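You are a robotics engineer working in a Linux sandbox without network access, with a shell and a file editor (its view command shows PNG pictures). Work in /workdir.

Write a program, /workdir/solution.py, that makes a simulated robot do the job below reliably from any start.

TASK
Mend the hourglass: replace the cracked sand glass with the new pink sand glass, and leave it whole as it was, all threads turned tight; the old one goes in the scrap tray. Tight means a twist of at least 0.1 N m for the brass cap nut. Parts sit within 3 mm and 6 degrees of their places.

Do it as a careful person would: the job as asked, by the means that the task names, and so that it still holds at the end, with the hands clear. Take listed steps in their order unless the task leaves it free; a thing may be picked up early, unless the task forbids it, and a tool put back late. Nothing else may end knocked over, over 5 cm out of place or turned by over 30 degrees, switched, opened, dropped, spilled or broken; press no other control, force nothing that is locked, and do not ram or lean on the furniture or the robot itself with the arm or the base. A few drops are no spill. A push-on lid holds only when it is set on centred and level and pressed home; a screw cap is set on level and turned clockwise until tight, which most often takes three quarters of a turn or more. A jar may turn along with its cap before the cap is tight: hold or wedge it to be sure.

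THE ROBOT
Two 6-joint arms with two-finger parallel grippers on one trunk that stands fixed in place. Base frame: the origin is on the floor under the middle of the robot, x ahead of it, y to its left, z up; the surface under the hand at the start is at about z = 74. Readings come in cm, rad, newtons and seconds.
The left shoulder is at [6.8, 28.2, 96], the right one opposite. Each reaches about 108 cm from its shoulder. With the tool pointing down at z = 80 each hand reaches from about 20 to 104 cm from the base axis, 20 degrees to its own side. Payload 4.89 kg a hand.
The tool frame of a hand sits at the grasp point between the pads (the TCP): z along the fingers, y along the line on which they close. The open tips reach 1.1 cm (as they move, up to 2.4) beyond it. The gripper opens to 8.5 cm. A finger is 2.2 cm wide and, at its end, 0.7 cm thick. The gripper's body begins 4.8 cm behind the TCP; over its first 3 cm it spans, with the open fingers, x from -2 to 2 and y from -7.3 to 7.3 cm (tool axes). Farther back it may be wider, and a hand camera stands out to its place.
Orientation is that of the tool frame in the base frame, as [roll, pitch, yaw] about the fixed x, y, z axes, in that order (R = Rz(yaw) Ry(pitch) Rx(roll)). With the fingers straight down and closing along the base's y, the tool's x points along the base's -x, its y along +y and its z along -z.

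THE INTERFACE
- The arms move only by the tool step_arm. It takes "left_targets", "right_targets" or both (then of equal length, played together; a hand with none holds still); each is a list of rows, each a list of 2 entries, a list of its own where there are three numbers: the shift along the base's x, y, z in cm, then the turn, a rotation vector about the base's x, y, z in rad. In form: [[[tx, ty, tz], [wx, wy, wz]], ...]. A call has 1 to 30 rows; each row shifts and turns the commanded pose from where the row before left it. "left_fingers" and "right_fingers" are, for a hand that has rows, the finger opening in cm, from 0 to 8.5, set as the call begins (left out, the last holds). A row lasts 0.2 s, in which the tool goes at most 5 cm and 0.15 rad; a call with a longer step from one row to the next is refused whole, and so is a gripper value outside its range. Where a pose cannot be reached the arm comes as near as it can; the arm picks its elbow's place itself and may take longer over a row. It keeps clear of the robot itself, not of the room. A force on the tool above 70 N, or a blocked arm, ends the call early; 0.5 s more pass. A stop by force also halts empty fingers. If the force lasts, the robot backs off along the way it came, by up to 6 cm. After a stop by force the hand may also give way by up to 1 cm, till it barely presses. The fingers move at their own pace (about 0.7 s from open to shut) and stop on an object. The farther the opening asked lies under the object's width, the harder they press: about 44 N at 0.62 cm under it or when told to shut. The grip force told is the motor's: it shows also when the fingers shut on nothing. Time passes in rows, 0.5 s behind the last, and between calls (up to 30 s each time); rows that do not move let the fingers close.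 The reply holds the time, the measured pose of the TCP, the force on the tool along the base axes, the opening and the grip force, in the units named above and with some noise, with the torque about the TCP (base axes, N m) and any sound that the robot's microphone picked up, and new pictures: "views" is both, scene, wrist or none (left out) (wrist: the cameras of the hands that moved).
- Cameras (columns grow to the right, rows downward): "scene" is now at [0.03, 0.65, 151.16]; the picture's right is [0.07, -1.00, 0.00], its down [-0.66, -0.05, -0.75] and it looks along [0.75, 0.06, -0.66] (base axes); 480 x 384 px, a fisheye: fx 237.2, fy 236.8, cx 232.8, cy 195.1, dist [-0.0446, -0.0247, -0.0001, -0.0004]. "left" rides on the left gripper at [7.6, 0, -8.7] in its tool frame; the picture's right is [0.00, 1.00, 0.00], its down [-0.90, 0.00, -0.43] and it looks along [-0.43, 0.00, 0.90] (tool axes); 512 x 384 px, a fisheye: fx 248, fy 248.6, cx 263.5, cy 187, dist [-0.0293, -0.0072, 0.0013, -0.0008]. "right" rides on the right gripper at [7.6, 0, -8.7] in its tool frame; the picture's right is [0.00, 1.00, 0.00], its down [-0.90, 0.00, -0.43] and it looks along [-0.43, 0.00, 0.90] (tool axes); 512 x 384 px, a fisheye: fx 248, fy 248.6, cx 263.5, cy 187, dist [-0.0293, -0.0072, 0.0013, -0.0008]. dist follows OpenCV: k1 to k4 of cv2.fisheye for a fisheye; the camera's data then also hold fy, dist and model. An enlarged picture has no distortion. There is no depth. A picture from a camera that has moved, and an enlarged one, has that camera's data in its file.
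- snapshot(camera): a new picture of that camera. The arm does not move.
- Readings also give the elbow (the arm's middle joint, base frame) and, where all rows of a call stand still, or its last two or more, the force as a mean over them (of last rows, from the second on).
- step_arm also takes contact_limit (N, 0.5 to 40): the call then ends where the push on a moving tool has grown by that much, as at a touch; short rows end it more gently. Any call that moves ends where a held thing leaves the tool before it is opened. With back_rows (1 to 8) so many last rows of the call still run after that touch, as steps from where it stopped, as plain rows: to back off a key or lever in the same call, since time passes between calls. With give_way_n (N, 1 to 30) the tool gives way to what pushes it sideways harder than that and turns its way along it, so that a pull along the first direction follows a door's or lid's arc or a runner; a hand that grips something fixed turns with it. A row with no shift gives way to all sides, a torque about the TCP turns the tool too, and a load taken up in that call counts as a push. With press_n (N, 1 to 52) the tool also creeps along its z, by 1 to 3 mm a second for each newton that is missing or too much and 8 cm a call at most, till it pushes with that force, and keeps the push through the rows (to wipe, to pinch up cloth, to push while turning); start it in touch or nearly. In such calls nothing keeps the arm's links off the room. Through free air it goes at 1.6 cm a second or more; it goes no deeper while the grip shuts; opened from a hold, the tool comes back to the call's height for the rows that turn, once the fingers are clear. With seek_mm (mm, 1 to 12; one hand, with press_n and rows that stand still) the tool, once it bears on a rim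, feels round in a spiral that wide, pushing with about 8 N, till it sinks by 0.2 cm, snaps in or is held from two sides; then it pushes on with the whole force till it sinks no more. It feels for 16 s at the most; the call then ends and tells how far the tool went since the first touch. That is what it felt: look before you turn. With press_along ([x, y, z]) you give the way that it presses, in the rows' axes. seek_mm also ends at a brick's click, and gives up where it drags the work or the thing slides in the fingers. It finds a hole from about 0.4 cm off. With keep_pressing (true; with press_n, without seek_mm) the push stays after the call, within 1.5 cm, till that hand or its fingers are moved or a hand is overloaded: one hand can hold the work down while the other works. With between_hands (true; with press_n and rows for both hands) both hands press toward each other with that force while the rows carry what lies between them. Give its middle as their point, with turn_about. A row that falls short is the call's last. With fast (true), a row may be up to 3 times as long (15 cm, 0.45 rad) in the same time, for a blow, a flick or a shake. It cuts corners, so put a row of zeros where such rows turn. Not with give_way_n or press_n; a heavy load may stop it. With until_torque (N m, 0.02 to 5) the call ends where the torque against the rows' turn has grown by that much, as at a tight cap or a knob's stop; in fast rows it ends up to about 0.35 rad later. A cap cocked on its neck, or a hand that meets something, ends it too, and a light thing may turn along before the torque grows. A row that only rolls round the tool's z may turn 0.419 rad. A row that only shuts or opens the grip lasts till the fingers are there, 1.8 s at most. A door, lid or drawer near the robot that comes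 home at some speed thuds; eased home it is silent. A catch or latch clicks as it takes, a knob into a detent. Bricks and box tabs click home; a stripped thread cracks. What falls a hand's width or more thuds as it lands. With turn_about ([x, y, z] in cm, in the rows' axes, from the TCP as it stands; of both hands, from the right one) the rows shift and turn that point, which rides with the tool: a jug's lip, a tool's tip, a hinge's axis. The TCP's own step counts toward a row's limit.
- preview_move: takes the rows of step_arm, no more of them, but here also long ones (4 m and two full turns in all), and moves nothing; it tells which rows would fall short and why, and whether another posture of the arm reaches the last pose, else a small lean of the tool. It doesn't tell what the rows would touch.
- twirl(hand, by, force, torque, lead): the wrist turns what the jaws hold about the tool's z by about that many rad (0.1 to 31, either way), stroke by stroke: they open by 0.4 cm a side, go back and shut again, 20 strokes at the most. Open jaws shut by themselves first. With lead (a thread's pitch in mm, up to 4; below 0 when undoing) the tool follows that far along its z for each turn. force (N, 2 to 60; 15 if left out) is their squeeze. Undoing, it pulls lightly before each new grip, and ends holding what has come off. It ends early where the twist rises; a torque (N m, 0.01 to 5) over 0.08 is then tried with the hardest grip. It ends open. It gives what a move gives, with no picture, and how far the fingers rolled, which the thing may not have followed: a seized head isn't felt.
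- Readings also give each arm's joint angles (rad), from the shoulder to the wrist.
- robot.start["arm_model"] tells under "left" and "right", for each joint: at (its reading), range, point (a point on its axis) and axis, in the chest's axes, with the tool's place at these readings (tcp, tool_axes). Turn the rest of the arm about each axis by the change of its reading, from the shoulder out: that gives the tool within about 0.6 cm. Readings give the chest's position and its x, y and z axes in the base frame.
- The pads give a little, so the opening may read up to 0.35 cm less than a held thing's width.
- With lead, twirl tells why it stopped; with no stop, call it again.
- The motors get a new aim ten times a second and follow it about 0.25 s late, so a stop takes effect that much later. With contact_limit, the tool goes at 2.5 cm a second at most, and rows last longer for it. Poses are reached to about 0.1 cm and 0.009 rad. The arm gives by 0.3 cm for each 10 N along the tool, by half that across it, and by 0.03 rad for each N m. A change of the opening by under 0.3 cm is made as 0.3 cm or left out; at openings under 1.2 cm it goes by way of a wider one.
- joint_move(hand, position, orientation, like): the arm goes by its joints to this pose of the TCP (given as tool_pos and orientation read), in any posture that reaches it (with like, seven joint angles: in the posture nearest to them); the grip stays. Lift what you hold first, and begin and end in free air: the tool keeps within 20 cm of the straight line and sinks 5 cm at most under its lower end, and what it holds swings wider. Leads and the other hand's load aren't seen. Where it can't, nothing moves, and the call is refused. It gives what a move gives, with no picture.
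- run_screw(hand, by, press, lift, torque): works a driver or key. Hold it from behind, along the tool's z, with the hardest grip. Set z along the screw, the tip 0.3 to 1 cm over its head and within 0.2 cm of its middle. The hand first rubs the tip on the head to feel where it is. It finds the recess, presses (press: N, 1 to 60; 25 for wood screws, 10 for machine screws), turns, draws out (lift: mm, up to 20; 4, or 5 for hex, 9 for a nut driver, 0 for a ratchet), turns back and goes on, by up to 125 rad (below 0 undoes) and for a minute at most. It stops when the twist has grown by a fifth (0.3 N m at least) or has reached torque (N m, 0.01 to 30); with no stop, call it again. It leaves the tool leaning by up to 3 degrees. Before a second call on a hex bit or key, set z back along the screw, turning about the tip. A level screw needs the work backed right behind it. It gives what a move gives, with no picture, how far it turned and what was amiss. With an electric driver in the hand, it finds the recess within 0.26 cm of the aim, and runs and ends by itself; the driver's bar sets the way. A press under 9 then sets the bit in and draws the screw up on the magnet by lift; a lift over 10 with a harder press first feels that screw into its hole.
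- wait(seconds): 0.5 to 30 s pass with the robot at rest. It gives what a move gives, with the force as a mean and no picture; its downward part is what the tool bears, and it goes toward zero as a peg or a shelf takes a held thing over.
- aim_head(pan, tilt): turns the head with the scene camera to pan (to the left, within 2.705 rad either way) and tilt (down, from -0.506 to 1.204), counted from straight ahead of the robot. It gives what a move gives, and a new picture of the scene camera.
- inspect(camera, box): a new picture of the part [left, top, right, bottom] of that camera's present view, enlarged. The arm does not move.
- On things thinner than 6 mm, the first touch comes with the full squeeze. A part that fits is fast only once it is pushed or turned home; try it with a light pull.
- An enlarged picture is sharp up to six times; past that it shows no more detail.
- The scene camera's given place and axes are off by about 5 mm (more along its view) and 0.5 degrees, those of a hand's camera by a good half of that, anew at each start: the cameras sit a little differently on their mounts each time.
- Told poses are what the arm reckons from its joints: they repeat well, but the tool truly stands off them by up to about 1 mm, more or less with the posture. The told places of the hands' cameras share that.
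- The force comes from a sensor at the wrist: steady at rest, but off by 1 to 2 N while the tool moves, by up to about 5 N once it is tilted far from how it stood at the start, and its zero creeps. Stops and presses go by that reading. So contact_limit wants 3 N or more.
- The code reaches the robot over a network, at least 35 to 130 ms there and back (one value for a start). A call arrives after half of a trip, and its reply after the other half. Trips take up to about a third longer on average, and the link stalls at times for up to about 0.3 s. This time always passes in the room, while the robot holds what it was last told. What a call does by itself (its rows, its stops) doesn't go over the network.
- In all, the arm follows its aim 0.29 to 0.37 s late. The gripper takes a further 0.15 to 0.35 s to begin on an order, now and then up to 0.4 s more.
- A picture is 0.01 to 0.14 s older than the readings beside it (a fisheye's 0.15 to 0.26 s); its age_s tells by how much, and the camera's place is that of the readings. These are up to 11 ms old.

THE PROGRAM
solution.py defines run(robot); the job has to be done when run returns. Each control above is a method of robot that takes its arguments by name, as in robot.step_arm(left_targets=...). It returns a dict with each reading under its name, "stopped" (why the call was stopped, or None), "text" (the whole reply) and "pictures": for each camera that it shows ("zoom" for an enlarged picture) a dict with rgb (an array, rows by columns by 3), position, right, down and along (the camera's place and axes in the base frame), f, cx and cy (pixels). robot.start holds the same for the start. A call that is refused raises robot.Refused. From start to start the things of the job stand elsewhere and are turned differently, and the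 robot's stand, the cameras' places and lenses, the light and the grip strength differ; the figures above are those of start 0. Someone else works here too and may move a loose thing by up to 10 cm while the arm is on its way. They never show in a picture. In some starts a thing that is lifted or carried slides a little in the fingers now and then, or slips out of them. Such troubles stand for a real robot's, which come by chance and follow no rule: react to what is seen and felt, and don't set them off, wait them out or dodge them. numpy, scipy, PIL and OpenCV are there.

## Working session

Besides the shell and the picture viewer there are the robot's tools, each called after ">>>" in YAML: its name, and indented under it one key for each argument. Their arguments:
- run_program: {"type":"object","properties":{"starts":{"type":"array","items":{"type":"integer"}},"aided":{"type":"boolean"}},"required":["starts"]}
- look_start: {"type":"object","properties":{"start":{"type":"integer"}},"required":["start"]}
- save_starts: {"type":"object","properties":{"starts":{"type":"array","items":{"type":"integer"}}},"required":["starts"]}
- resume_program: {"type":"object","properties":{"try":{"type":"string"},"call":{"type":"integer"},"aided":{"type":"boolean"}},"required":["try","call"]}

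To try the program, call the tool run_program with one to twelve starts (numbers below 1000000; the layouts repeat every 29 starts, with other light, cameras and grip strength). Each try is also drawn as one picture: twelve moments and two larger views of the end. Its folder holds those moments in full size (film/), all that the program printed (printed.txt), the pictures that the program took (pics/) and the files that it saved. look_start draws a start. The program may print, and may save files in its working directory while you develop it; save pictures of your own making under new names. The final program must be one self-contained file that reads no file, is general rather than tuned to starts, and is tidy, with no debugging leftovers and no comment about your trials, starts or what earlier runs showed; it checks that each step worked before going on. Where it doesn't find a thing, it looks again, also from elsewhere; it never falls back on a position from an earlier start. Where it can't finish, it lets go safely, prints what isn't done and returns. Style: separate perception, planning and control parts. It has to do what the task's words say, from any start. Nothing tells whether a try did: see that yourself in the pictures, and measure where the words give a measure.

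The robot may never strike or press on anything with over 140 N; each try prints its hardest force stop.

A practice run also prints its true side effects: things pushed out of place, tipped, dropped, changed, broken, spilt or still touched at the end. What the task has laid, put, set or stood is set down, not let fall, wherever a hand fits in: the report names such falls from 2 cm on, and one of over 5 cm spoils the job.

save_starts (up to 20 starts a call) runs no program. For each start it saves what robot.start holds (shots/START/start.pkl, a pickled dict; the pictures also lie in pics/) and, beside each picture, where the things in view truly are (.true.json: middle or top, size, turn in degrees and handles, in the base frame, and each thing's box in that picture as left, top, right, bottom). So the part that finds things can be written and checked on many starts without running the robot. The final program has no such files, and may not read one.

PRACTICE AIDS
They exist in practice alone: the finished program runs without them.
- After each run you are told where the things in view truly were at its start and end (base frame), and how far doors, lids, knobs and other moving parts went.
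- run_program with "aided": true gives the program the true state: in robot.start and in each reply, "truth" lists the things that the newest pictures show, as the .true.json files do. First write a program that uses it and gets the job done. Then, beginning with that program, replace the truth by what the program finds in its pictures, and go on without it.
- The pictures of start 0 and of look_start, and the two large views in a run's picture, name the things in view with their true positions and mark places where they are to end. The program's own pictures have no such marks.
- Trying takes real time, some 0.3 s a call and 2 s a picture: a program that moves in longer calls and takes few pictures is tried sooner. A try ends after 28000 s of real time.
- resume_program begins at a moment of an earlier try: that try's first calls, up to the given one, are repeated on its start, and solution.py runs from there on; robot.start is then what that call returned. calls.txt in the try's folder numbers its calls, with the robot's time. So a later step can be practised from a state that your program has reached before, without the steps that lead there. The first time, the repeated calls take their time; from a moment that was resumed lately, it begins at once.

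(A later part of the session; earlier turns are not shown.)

```bash
cd /workdir && ls && wc -l src/*.py && cat build.sh && cat dev/sc_common.py && cat dev/sc1.py && cat dev/res.py
```

```text
__pycache__
build.sh
dev
final.py
old
pics
runs
shots
solution.py
src
src_v24
start0
tmp
   99 src/a_geometry.py
  110 src/b_shapes.py
  164 src/c_vision.py
  365 src/d_finding.py
  165 src/e_planning.py
  173 src/f_control.py
  382 src/g_skills.py
  322 src/h_job.py
 1780 total
#!/bin/bash
cd /workdir; cat src/[a-z]_*.py > final.py; if [ "$1" = final ]; then cp final.py solution.py; else cat final.py dev/spy.py "$@" > solution.py; fi; python3 -m py_compile solution.py && wc -l final.py
def _drop(j,hand,part,at,v=(0,0,0)):
    j.fetch(hand,part); j.travel(hand,Pose(np.array(at,float),hand.pose.axes))
    try: hand.play([[np.array(v,float),np.zeros(3)]]*4,hand.grip.open+0.6)
    except Trouble as t: log('DROPPED',t)
    j.link.call('wait',seconds=2)
def _lay(j,hand,part,flip=False):
    "upright -> lying (flip: and on to upside down)"
    G=GRIPS[part.name]; g=replace(G.to_stand_up,lean=G.to_stand_up.lean+LYING)
    j.fetch(hand,part); place,yaw=j.turning_place(hand); j.set_down(hand,part.resting(place,np.eye(3)),pointing(yaw,hand.grip.lean))
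    j.find(hand,part,lambda p:grasp(g,p,pointing(yaw,g.lean)).shifted(UP*g.stand_off),g.open)
    j.take(hand,part,g,grasp(g,part.pose,pointing(yaw,g.lean))); hand.rise(1.5); j.check_hold(hand)
    j.set_down(hand,part.resting(place,posed(LYING,yaw)),pointing(yaw,g.lean-LYING)); log('LAID')
    if flip:
        g=G.from_above; ax=pointing(yaw+g.side)
        j.find(hand,part,lambda p:grasp(g,p,ax).shifted(UP*g.stand_off),g.open); ax=pointing(bearing(part.pose.axes[:,2])+g.side)
        j.take(hand,part,g,grasp(g,part.pose,ax)); hand.rise(1.5); j.check_hold(hand)
        j.set_down(hand,part.resting(place,posed(LYING,yaw+np.pi)),turned(UP*(yaw+np.pi-bearing(part.pose.axes[:,2])))@hand.pose.axes)
        g=replace(G.to_lay_down,lean=G.to_lay_down.lean-LYING); ax=pointing(yaw,g.lean)
        j.find(hand,part,lambda p:grasp(g,p,ax).shifted(way_out(ax)*g.stand_off),g.open); ax=pointing(bearing(-part.pose.axes[:,2]),g.lean)
        j.take(hand,part,g,grasp(g,part.pose,ax)); hand.rise(1.5); j.check_hold(hand)
        j.set_down(hand,part.resting(place,posed(UPSIDE_DOWN)),pointing(yaw,g.lean+LYING)); log('FLIPPED')
def _forget(j,part):
    part.pose=Pose(part.place+[2,-3,8.]); j.scene.note(part,ASTRAY)
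def _recover(j,hand,part,label):
    t=_S['t']; ok=j.attempt(label,j.fetch,hand,part)
    if ok: j.link.call('inspect',camera=hand.name,box=[200,150,330,280])
    T=[(x['name'][-6:],x['centre'],x.get('tilt')) for x in _S['truth'] if part.name.split()[0] in x['name'] and 'centre' in x and np.linalg.norm(np.array(x['centre'])-hand.pose.place)<9]
    print(label,ok,round(_S['t']-t),T); return ok
def _drop(j,hand,part,at,v=(0,0,0)):
    j.fetch(hand,part); j.travel(hand,Pose(np.array(at,float),hand.pose.axes))
    try: hand.play([[np.array(v,float),np.zeros(3)]]*4,hand.grip.open+0.6)
    except Trouble as t: log('DROPPED',t)
    j.link.call('wait',seconds=2)
def _lay(j,hand,part,flip=False):
    "upright -> lying (flip: and on to upside down)"
    G=GRIPS[part.name]; g=replace(G.to_stand_up,lean=G.to_stand_up.lean+LYING)
    j.fetch(hand,part); place,yaw=j.turning_place(hand); j.set_down(hand,part.resting(place,np.eye(3)),pointing(yaw,hand.grip.lean))
    j.find(hand,part,lambda p:grasp(g,p,pointing(yaw,g.lean)).shifted(UP*g.stand_off),g.open)
    j.take(hand,part,g,grasp(g,part.pose,pointing(yaw,g.lean))); hand.rise(1.5); j.check_hold(hand)
    j.set_down(hand,part.resting(place,posed(LYING,yaw)),pointing(yaw,g.lean-LYING)); log('LAID')
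    if flip:
        g=G.from_above; ax=pointing(yaw+g.side)
        j.find(hand,part,lambda p:grasp(g,p,ax).shifted(UP*g.stand_off),g.open); ax=pointing(bearing(part.pose.axes[:,2])+g.side)
        j.take(hand,part,g,grasp(g,part.pose,ax)); hand.rise(1.5); j.check_hold(hand)
        j.set_down(hand,part.resting(place,posed(LYING,yaw+np.pi)),turned(UP*(yaw+np.pi-bearing(part.pose.axes[:,2])))@hand.pose.axes)
        g=replace(G.to_lay_down,lean=G.to_lay_down.lean-LYING); ax=pointing(yaw,g.lean)
        j.find(hand,part,lambda p:grasp(g,p,ax).shifted(way_out(ax)*g.stand_off),g.open); ax=pointing(bearing(-part.pose.axes[:,2]),g.lean)
        j.take(hand,part,g,grasp(g,part.pose,ax)); hand.rise(1.5); j.check_hold(hand)
        j.set_down(hand,part.resting(place,posed(UPSIDE_DOWN)),pointing(yaw,g.lean+LYING)); log('FLIPPED')
def _forget(j,part):
    part.pose=Pose(part.place+[2,-3,8.]); j.scene.note(part,ASTRAY)
def _recover(j,hand,part,label):
    t=_S['t']; ok=j.attempt(label,j.fetch,hand,part)
    if ok: j.link.call('inspect',camera=hand.name,box=[200,150,330,280])
    T=[(x['name'][-6:],x['centre'],x.get('tilt')) for x in _S['truth'] if part.name.split()[0] in x['name'] and 'centre' in x and np.linalg.norm(np.array(x['centre'])-hand.pose.place)<9]
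    print(label,ok,round(_S['t']-t),T); return ok
def scenario(j,steps):
    h=j.left; n=j.scene.nuts[0]
    _lay(j,h,n); _forget(j,n); _recover(j,h,n,'lying')
    _lay(j,h,n,True); _forget(j,n); _recover(j,h,n,'inverted')
# res.py RUN K scenario.py : solution.py = final + spy + restored state + scenario (defines scenario(job, steps))
import sys,pickle,base64,zlib,subprocess
run,k,scen=sys.argv[1],int(sys.argv[2]),sys.argv[3]
raw=open(f'runs/{run}/state_{k:02d}.pkl','rb').read(); d=pickle.loads(raw)
subprocess.run(['./build.sh'])
glue=f'''
import pickle as _pk,base64 as _b64,zlib as _z
_D=_pk.loads(_z.decompress(_b64.b64decode({base64.b64encode(zlib.compress(raw))!r})))
def run(robot):
    d=_D; _S['resumed']=True; spy=_Spy(robot); now=robot.start
    lens=lambda l:{{k:(np.zeros(v,'u1') if k=='rgb' else v) for k,v in l.items()}}
    spy.start=dict(d['start'],pictures={{k:lens(v) for k,v in d['lenses'].items()}})
    j=Mending(spy); s=j.scene; j.link.readings.update(now); j.link.at_rest=False; j.head.lens=lens(d['head']); P=lambda p: p and Pose(*p)
    t=np.arange(-TABLE_RADIUS,TABLE_RADIUS,0.5); pts=TABLE_MIDDLE+np.stack([*np.meshgrid(t,t),np.zeros((len(t),)*2)],-1)
    s.table_level=d['level']; s.table=(pts.reshape(-1,3),d['bare']/4); s.tray=P(d['tray'])
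    for p,(st,pose) in zip(_parts(j),d['parts']): p.pose=P(pose); s.note(p,{{'standing':'resting'}}.get(st,st))
    for h in (j.left,j.right): h.mount_error[:],h.calibrated=d['hands'][h.name]
    j.work_place,j.home,j.carrier,j.bad_spots=d['work'],P(d['home']),getattr(j,d['carrier']),d['bad']
    steps=j.steps(); steps=steps[[x[0] for x in steps].index(d['name']):]
    scenario(j,steps); log('END',_S['t'],_t.process_time())
'''
open('solution.py','a').write(glue+open(scen).read())
print(d['name'],'call',d['call'])
```

```bash
cd /workdir && cat src/a_geometry.py src/b_shapes.py src/c_vision.py
```

```text
"""Mends the hourglass: swaps its cracked sand glass for the pink one.

Lengths are in cm, angles in rad, places in the robot's base frame.
"""
from dataclasses import dataclass, field, replace
from functools import lru_cache
from itertools import product

import cv2
import numpy as np
from scipy.spatial.transform import Rotation

UP = np.array([0.0, 0.0, 1.0])
TURN = 2 * np.pi


class Trouble(Exception):
    """A step did not work."""


def turned(vector):
    return Rotation.from_rotvec(vector).as_matrix()


def turn_between(start, end):
    return Rotation.from_matrix(end @ start.T).as_rotvec()


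def aligning(vector, goal):
    """The least turn that takes one unit vector to another."""
    axis = np.cross(vector, goal)
    return turned(axis * np.arctan2(np.linalg.norm(axis), vector @ goal) / max(np.linalg.norm(axis), 1e-9))


def angle_between(vector, other):
    return np.arctan2(np.linalg.norm(np.cross(vector, other)), np.dot(vector, other))


def heading(angle):
    return np.array([np.cos(angle), np.sin(angle), 0.0])


def bearing(vector):
    return np.arctan2(vector[1], vector[0])


def wrapped(angle, period=TURN):
    return (angle + period / 2) % period - period / 2


def span(vector):
    """Length of the level part of a vector."""
    return np.hypot(vector[0], vector[1])


def at_height(point, z):
    return np.array([point[0], point[1], z])


def circle(centre, radius, count=12):
    return np.array([centre + radius * heading(k * TURN / count) for k in range(count)])


@dataclass
class Pose:
    """Place and axes (columns) of a body."""
    place: np.ndarray
    axes: np.ndarray = field(default_factory=lambda: np.eye(3))

    @staticmethod
    def upright(place, yaw=0.0):
        return Pose(np.array(place, float), turned(UP * yaw))

    @property
    def yaw(self):
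        return bearing(self.axes[:, 0])

    @property
    def tilt(self):
        return angle_between(self.axes[:, 2], UP)

    def out(self, points):
        return np.asarray(points) @ self.axes.T + self.place

    def into(self, points):
        return (np.asarray(points) - self.place) @ self.axes

    def __matmul__(self, other):
        return Pose(self.out(other.place), self.axes @ other.axes)

    def inverse(self):
        return Pose(-self.place @ self.axes, self.axes.T)

    def shifted(self, shift):
        return Pose(self.place + shift, self.axes)

    def nudged(self, change):
        """Shifted by change[:3] and turned about its own place by change[3:]."""
        return Pose(self.place + change[:3], turned(change[3:]) @ self.axes)


# ---------------------------------------------------------------------------
# Perception: shapes of the parts
# ---------------------------------------------------------------------------

POST_CIRCLE = 4.7
POSTS = [POST_CIRCLE * heading(k * TURN / 3) for k in range(3)]
GLASS_SEAT = 1.8        # heights over the foot of the frame
SHOULDER = 15.0
PLATE_TOP = 16.2
STUD_TOP = 17.0
KNOB_HEIGHT = 1.6       # over the top of the plate
NUT_HEIGHT = 2.0
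GLASS_HEIGHT = 13.04
PITCH = 0.1
THREAD = 0.6            # a nut starts on its thread this high over its seat
BOARD_THICKNESS = 0.7
TRAY_SIZE = np.array([12.0, 18.0])
TRAY_FLOOR, TRAY_RIM = 0.4, 3.0


class Lathe:
    """A solid of revolution, given by its profile of (radius, height) from the bottom up."""

    def __init__(self, name, profile, at=(0, 0, 0), creases=(), opaque=True, spacing=0.12):
        self.name, self.at = name, np.array(at, float)
        self.creases, self.opaque, self.spacing = creases, opaque, spacing
        self.profile = np.array([(0, profile[0][1]), *profile, (0, profile[-1][1])], float)
        step = np.diff(self.profile, axis=0)
        self.normals = np.c_[step[:, 1], -step[:, 0]] / np.linalg.norm(step, axis=1)[:, None]

    def moved(self, name, shift):
        return Lathe(name, self.profile[1:-1], self.at + shift, self.creases, self.opaque, self.spacing)

    def holds(self, points):
        local = points - self.at
        radii, heights = self.profile[1:-1].T
        radius = np.interp(local[..., 2], heights, radii, left=0, right=0)
        return np.hypot(local[..., 0], local[..., 1]) < radius - 0.03

    def edges(self, eye):
        """Points and tangents of the outline and the creases as seen from the eye."""
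        eye = eye - self.at
        away, side = max(span(eye), 1e-6), bearing(eye)
        radial, vertical = self.normals.T
        lead = vertical * (eye[2] - self.profile[:-1, 1]) - radial * self.profile[:-1, 0]
        points, tangents = [np.zeros((0, 3))], [np.zeros((0, 3))]
        for k in range(1, len(self.profile) - 1):
            radius, height = self.profile[k]
            angle = np.linspace(0, TURN, max(20, int(TURN * radius / self.spacing)), endpoint=False)
            below, above = (lead[j] + radial[j] * away * np.cos(angle - side) > 0 for j in (k - 1, k))
            convex = radial[k - 1] * vertical[k] > vertical[k - 1] * radial[k]
            angle = angle[(convex & (below != above)) | ((k - 1 in self.creases) & below & above)]
            points.append(np.c_[radius * np.cos(angle), radius * np.sin(angle), height + 0 * angle])
            tangents.append(np.c_[-np.sin(angle), np.cos(angle), 0 * angle])
        for k in np.flatnonzero(np.abs(lead) < np.abs(radial) * away):
            step = self.profile[k + 1] - self.profile[k]
            count = int(np.linalg.norm(step) / self.spacing)
            line = self.profile[k] + step * (np.arange(count)[:, None] + 0.5) / max(count, 1)
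            for sign in (1, -1):
                plane = np.array([heading(side + sign * np.arccos(-lead[k] / (radial[k] * away))), UP])
                points.append(line @ plane)
                tangents.append(np.tile(step @ plane / np.linalg.norm(step), (count, 1)))
        return np.vstack(points) + self.at, np.vstack(tangents)


def nut_shape():
    """A cap nut; its origin is the middle of its open end."""
    return [Lathe("nut", [(0.8, 0), (0.8, 0.35), (1.05, 0.63), (1.05, 1.72), (0.8, NUT_HEIGHT)],
                  creases=(4,), spacing=0.08)]


def plate_shape(loose=True):
    """The end plate; its origin is the middle of its top face."""
    shape = [Lathe("plate", [(5.74, -1.2), (5.98, -0.8), (5.98, -0.25), (5.83, 0)], spacing=0.2),
             Lathe("knob", [(0.8, 0), (1.04, 0.34), (1.04, 1.24), (0.83, KNOB_HEIGHT)], creases=(3,))]
    if loose:
        shape.append(Lathe("ring", [(2.6, -1.9), (2.6, -1.2)], creases=(0,), spacing=0.15))
        shape += [Lathe(f"hole{k}", [(0.39, -0.01), (0.39, 0)], post, creases=(1,), opaque=False, spacing=0.07)
                  for k, post in enumerate(POSTS)]
    return shape


def glass_shape(pink):
    """A sand glass; its origin is the middle of the end that holds the sand."""
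    half = [(1.78, 0), (1.9, 0.12), (1.92, 0.72), (2.31, 1.52), (2.43, 2.5), (2.29, 3.72), (1.45, 5.08), (0.58, 6.0)]
    profile = half + [(0.35, GLASS_HEIGHT / 2)] + [(radius, GLASS_HEIGHT - z) for radius, z in half[::-1]]
    radius, level = (2.27, 2.93) if pink else (1.98, 1.16)
    return [Lathe("glass", profile, opaque=False, spacing=0.15),
            Lathe("sand", [(radius, level - 0.01), (radius, level)], creases=(1,), opaque=False)]


def stud_shape(height):
    """The threaded end of a post, so far as it stands out over the origin."""
    return [Lathe("stud", [(0.285, 0), (0.285, height - 0.14), (0.2, height - 0.02)], creases=(2,), spacing=0.05)]


def frame_shape(plate=False, nuts=()):
    """The frame with the parts that are on it; its origin is the middle of its foot."""
    shape = [Lathe("base", [(5.7, 0), (5.98, 0.22), (5.98, 1.05), (5.5, GLASS_SEAT)], spacing=0.35)]
    bare = PLATE_TOP if plate else SHOULDER
    for k, post in enumerate(POSTS):
        shape.append(Lathe(f"post{k}", [(0.44, GLASS_SEAT), (0.44, 14.1)], post, spacing=0.5))
        shape.append(Lathe(f"shoulder{k}", [(0.44, 14.1), (0.635, 14.5), (0.635, SHOULDER)], post, spacing=0.1))
        shape.append(nut_shape()[0].moved(f"nut{k}", post + UP * PLATE_TOP) if k in nuts else
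                     stud_shape(STUD_TOP - bare)[0].moved(f"stud{k}", post + UP * bare))
    if plate:
        shape += [lathe.moved(lathe.name, UP * PLATE_TOP) for lathe in plate_shape(loose=False)]
    return shape


# ---------------------------------------------------------------------------
# Perception: pictures, and fitting shapes to their edges
# ---------------------------------------------------------------------------

SIGHT_STEPS = np.r_[np.arange(0.1, 2.5, 0.15), np.arange(2.5, 22, 0.5)]


def camera_pose(picture):
    return Pose(np.array(picture["position"], float),
                np.array([picture["right"], picture["down"], picture["along"]], float).T)


class View:
    """An enlarged (pinhole) picture. A view from a hand knows where its fingers are."""

    def __init__(self, picture, mount_error, doubt, tool=None, opening=0.0):
        self.rgb = np.asarray(picture["rgb"])[..., :3].astype(np.float32)
        self.told = camera_pose(picture)
        self.focal, self.centre = picture["f"], np.array([picture["cx"], picture["cy"]])
        self.size = np.array(self.rgb.shape[1::-1])
        self.mount_error, self.tool, self.opening = mount_error, tool, opening
        self.doubt = doubt      # how far off the camera's height may be
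        self.blockers = []
        smooth = cv2.GaussianBlur(self.rgb, (0, 0), 0.9)
        self.slopes = [cv2.Sobel(smooth, -1, *order, scale=1 / 8) for order in ((1, 0), (0, 1))]
        self.grain = max(0.5, np.percentile(np.linalg.norm(self.slopes[0], axis=2), 40))

    def camera(self, change=0.0):
        return self.told @ Pose(np.zeros(3)).nudged(self.mount_error + change)

    def project(self, points, change=0.0):
        local = self.camera(change).into(points)
        return self.centre + self.focal * local[..., :2] / np.maximum(local[..., 2:], 0.1)

    def on_level(self, pixels, z):
        """Where the rays through these pixels meet the level plane at height z."""
        camera = self.camera()
        flat = (np.asarray(pixels, float) - self.centre) / self.focal
        rays = np.concatenate([flat, np.ones_like(flat[..., :1])], axis=-1) @ camera.axes.T
        return camera.place + rays * (z - camera.place[2]) / np.minimum(rays[..., 2:], -1e-3)

    def scale(self, point):
        """Pixels to a cm at this point."""
        return self.focal / self.camera().into(point)[2]

    def shows(self, points, bodies=()):
        """Which points are in the picture and not behind the fingers or the (shape, pose) bodies."""
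        pixels = self.project(points)
        free = np.all((pixels > 3) & (pixels < self.size - 4), axis=-1)
        rays = self.camera().place - points
        lengths = np.linalg.norm(rays, axis=1)[:, None]
        path = points[:, None] + (rays / lengths)[:, None] * np.minimum(SIGHT_STEPS, lengths)[..., None]
        for shape, pose in [*bodies, *self.blockers]:
            local = pose.into(path)
            for lathe in shape:
                if lathe.opaque:
                    free &= ~lathe.holds(local).any(axis=1)
        if self.tool is not None:
            x, y, z = np.moveaxis(self.tool.into(path), -1, 0)
            x, y = np.abs(x), np.abs(y) - self.opening / 2
            tips = (x < 1.25) & (y > -0.12) & (y < 1.6) & (z < 2.5 - 0.1 * max(0, self.opening - 3))
            links = (x < 2.1) & (y > -0.12) & (y < 0.8 - z * 1.2) & (z < 0)
            palm = (x < 2.1) & (y < 4) & (z < -4.6)
            free &= ~(tips | links | palm).any(axis=1)
        return free

    @staticmethod
    def sample(image, pixels):
        grid = np.asarray(pixels, np.float32)
        flat = grid.reshape(len(grid), -1, 2)
        values = cv2.remap(image, flat, None, cv2.INTER_LINEAR, borderMode=cv2.BORDER_CONSTANT)
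        return values.reshape(grid.shape[:-1] + image.shape[2:])

    def contrast(self, pixels, normals):
        """How clearly an edge runs through these pixels across these normals."""
        along_x, along_y = (self.sample(slope, pixels) for slope in self.slopes)
        across = np.linalg.norm(along_x * normals[..., :1] + along_y * normals[..., 1:], axis=-1)
        lengthwise = np.linalg.norm(along_y * normals[..., :1] - along_x * normals[..., 1:], axis=-1)
        return np.maximum(across - lengthwise, 0)

    def belief(self, contrast):
        return contrast ** 2 / (contrast ** 2 + (2.0 + 3 * self.grain) ** 2)


class Trace:
    """The edges that a shape at a pose should show in a view."""

    def __init__(self, view, shape, pose):
        self.view = view
        found = [lathe.edges(pose.into(view.camera().place)) for lathe in shape]
        points, tangents = (np.vstack(column) for column in zip(*found))
        names = np.concatenate([[lathe.name] * len(edge[0]) for lathe, edge in zip(shape, found)])
        shown = view.shows(pose.out(points), [(shape, pose)])
        self.points, self.names = points[shown], names[shown]
        self.pixels = view.project(pose.out(self.points))
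        ahead = view.project(pose.out(self.points + 0.01 * tangents[shown])) - self.pixels
        self.normals = ahead[:, ::-1] * [1, -1] / np.maximum(np.linalg.norm(ahead, axis=1), 1e-9)[:, None]

    def probe(self, reach):
        """Finds the picture's edges within this many pixels across each expected one."""
        steps = np.arange(-reach - 1, reach + 1.1, 0.5)
        normals = self.normals[:, None]
        contrast = self.view.contrast(self.pixels[:, None] + normals * steps[:, None], normals)
        before, here, after = contrast[:, :-2], contrast[:, 1:-1], contrast[:, 2:]
        peak = (here > before) & (here >= after)
        self.offsets = steps[1:-1] + 0.25 * peak * (after - before) / np.maximum(2 * here - before - after, 1e-6)
        self.beliefs = peak * self.view.belief(here)
        self.strengths = peak * np.sqrt(here)

    def across(self, pose, change=0.0):
        return np.sum((self.view.project(pose.out(self.points), change) - self.pixels) * self.normals, axis=1)

    def match(self, across, slack):
        """Distance to the likeliest edge of each point, and the weight that it deserves."""
        gaps = self.offsets - across[:, None]
        nearness = 1 / (1 + (gaps / slack) ** 2) ** 2
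        best = np.arange(len(gaps)), np.argmax(self.strengths * nearness, axis=1)
        return gaps[best], (self.beliefs * nearness)[best]


@dataclass
class Fit:
    pose: Pose
    support: dict       # for each piece of the shape: the share of its edges that was found
    score: float
    points: int         # how many points of its edges were in sight
    mount_change: np.ndarray


def fit_shape(views, shape, pose, freedom, reach=0.3, mount_freedom=np.zeros(6)):
    """Refines a pose, and on request the camera's mount, until the shape lies on the views' edges.

    freedom tells how far each of the three shifts and three turns may plausibly go.
    """
    freedom = np.r_[freedom, mount_freedom]
    free = np.flatnonzero(freedom)
    state, traces, weights = np.zeros(12), [], []
    widest = max(3.0, reach * views[0].scale(pose.place))
    for slack in np.geomspace(widest * 0.7, 1.2, 4):
        current = pose.nudged(state[:6])
        traces = [trace for trace in (Trace(view, shape, current) for view in views) if len(trace.points)]
        if not traces:
            return Fit(pose, {}, 0.0, 0, np.zeros(6))

        def across(state):
            return [trace.across(pose.nudged(state[:6]), state[6:]) for trace in traces]

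        for trace, offset in zip(traces, across(state)):
            trace.probe(int(2.5 * slack + np.abs(offset).max()))
        here = np.concatenate(across(state))
        slopes = np.array([np.concatenate(across(state + 1e-3 * freedom * np.eye(12)[k])) - here
                           for k in free]).T / 1e-3
        for _ in range(8):
            gaps, weights = (np.concatenate(column) for column in zip(
                *(trace.match(offset, slack) for trace, offset in zip(traces, across(state)))))
            weighted = slopes.T * weights / (3 * slack) ** 2
            step = np.linalg.solve(weighted @ slopes + np.eye(len(free)),
                                   weighted @ gaps - state[free] / freedom[free])
            state[free] += step * freedom[free]
    names = np.concatenate([trace.names for trace in traces])
    support = {name: weights[names == name].mean() for name in set(names)}
    return Fit(pose.nudged(state[:6]), support, weights.mean(), len(weights), state[6:])
```

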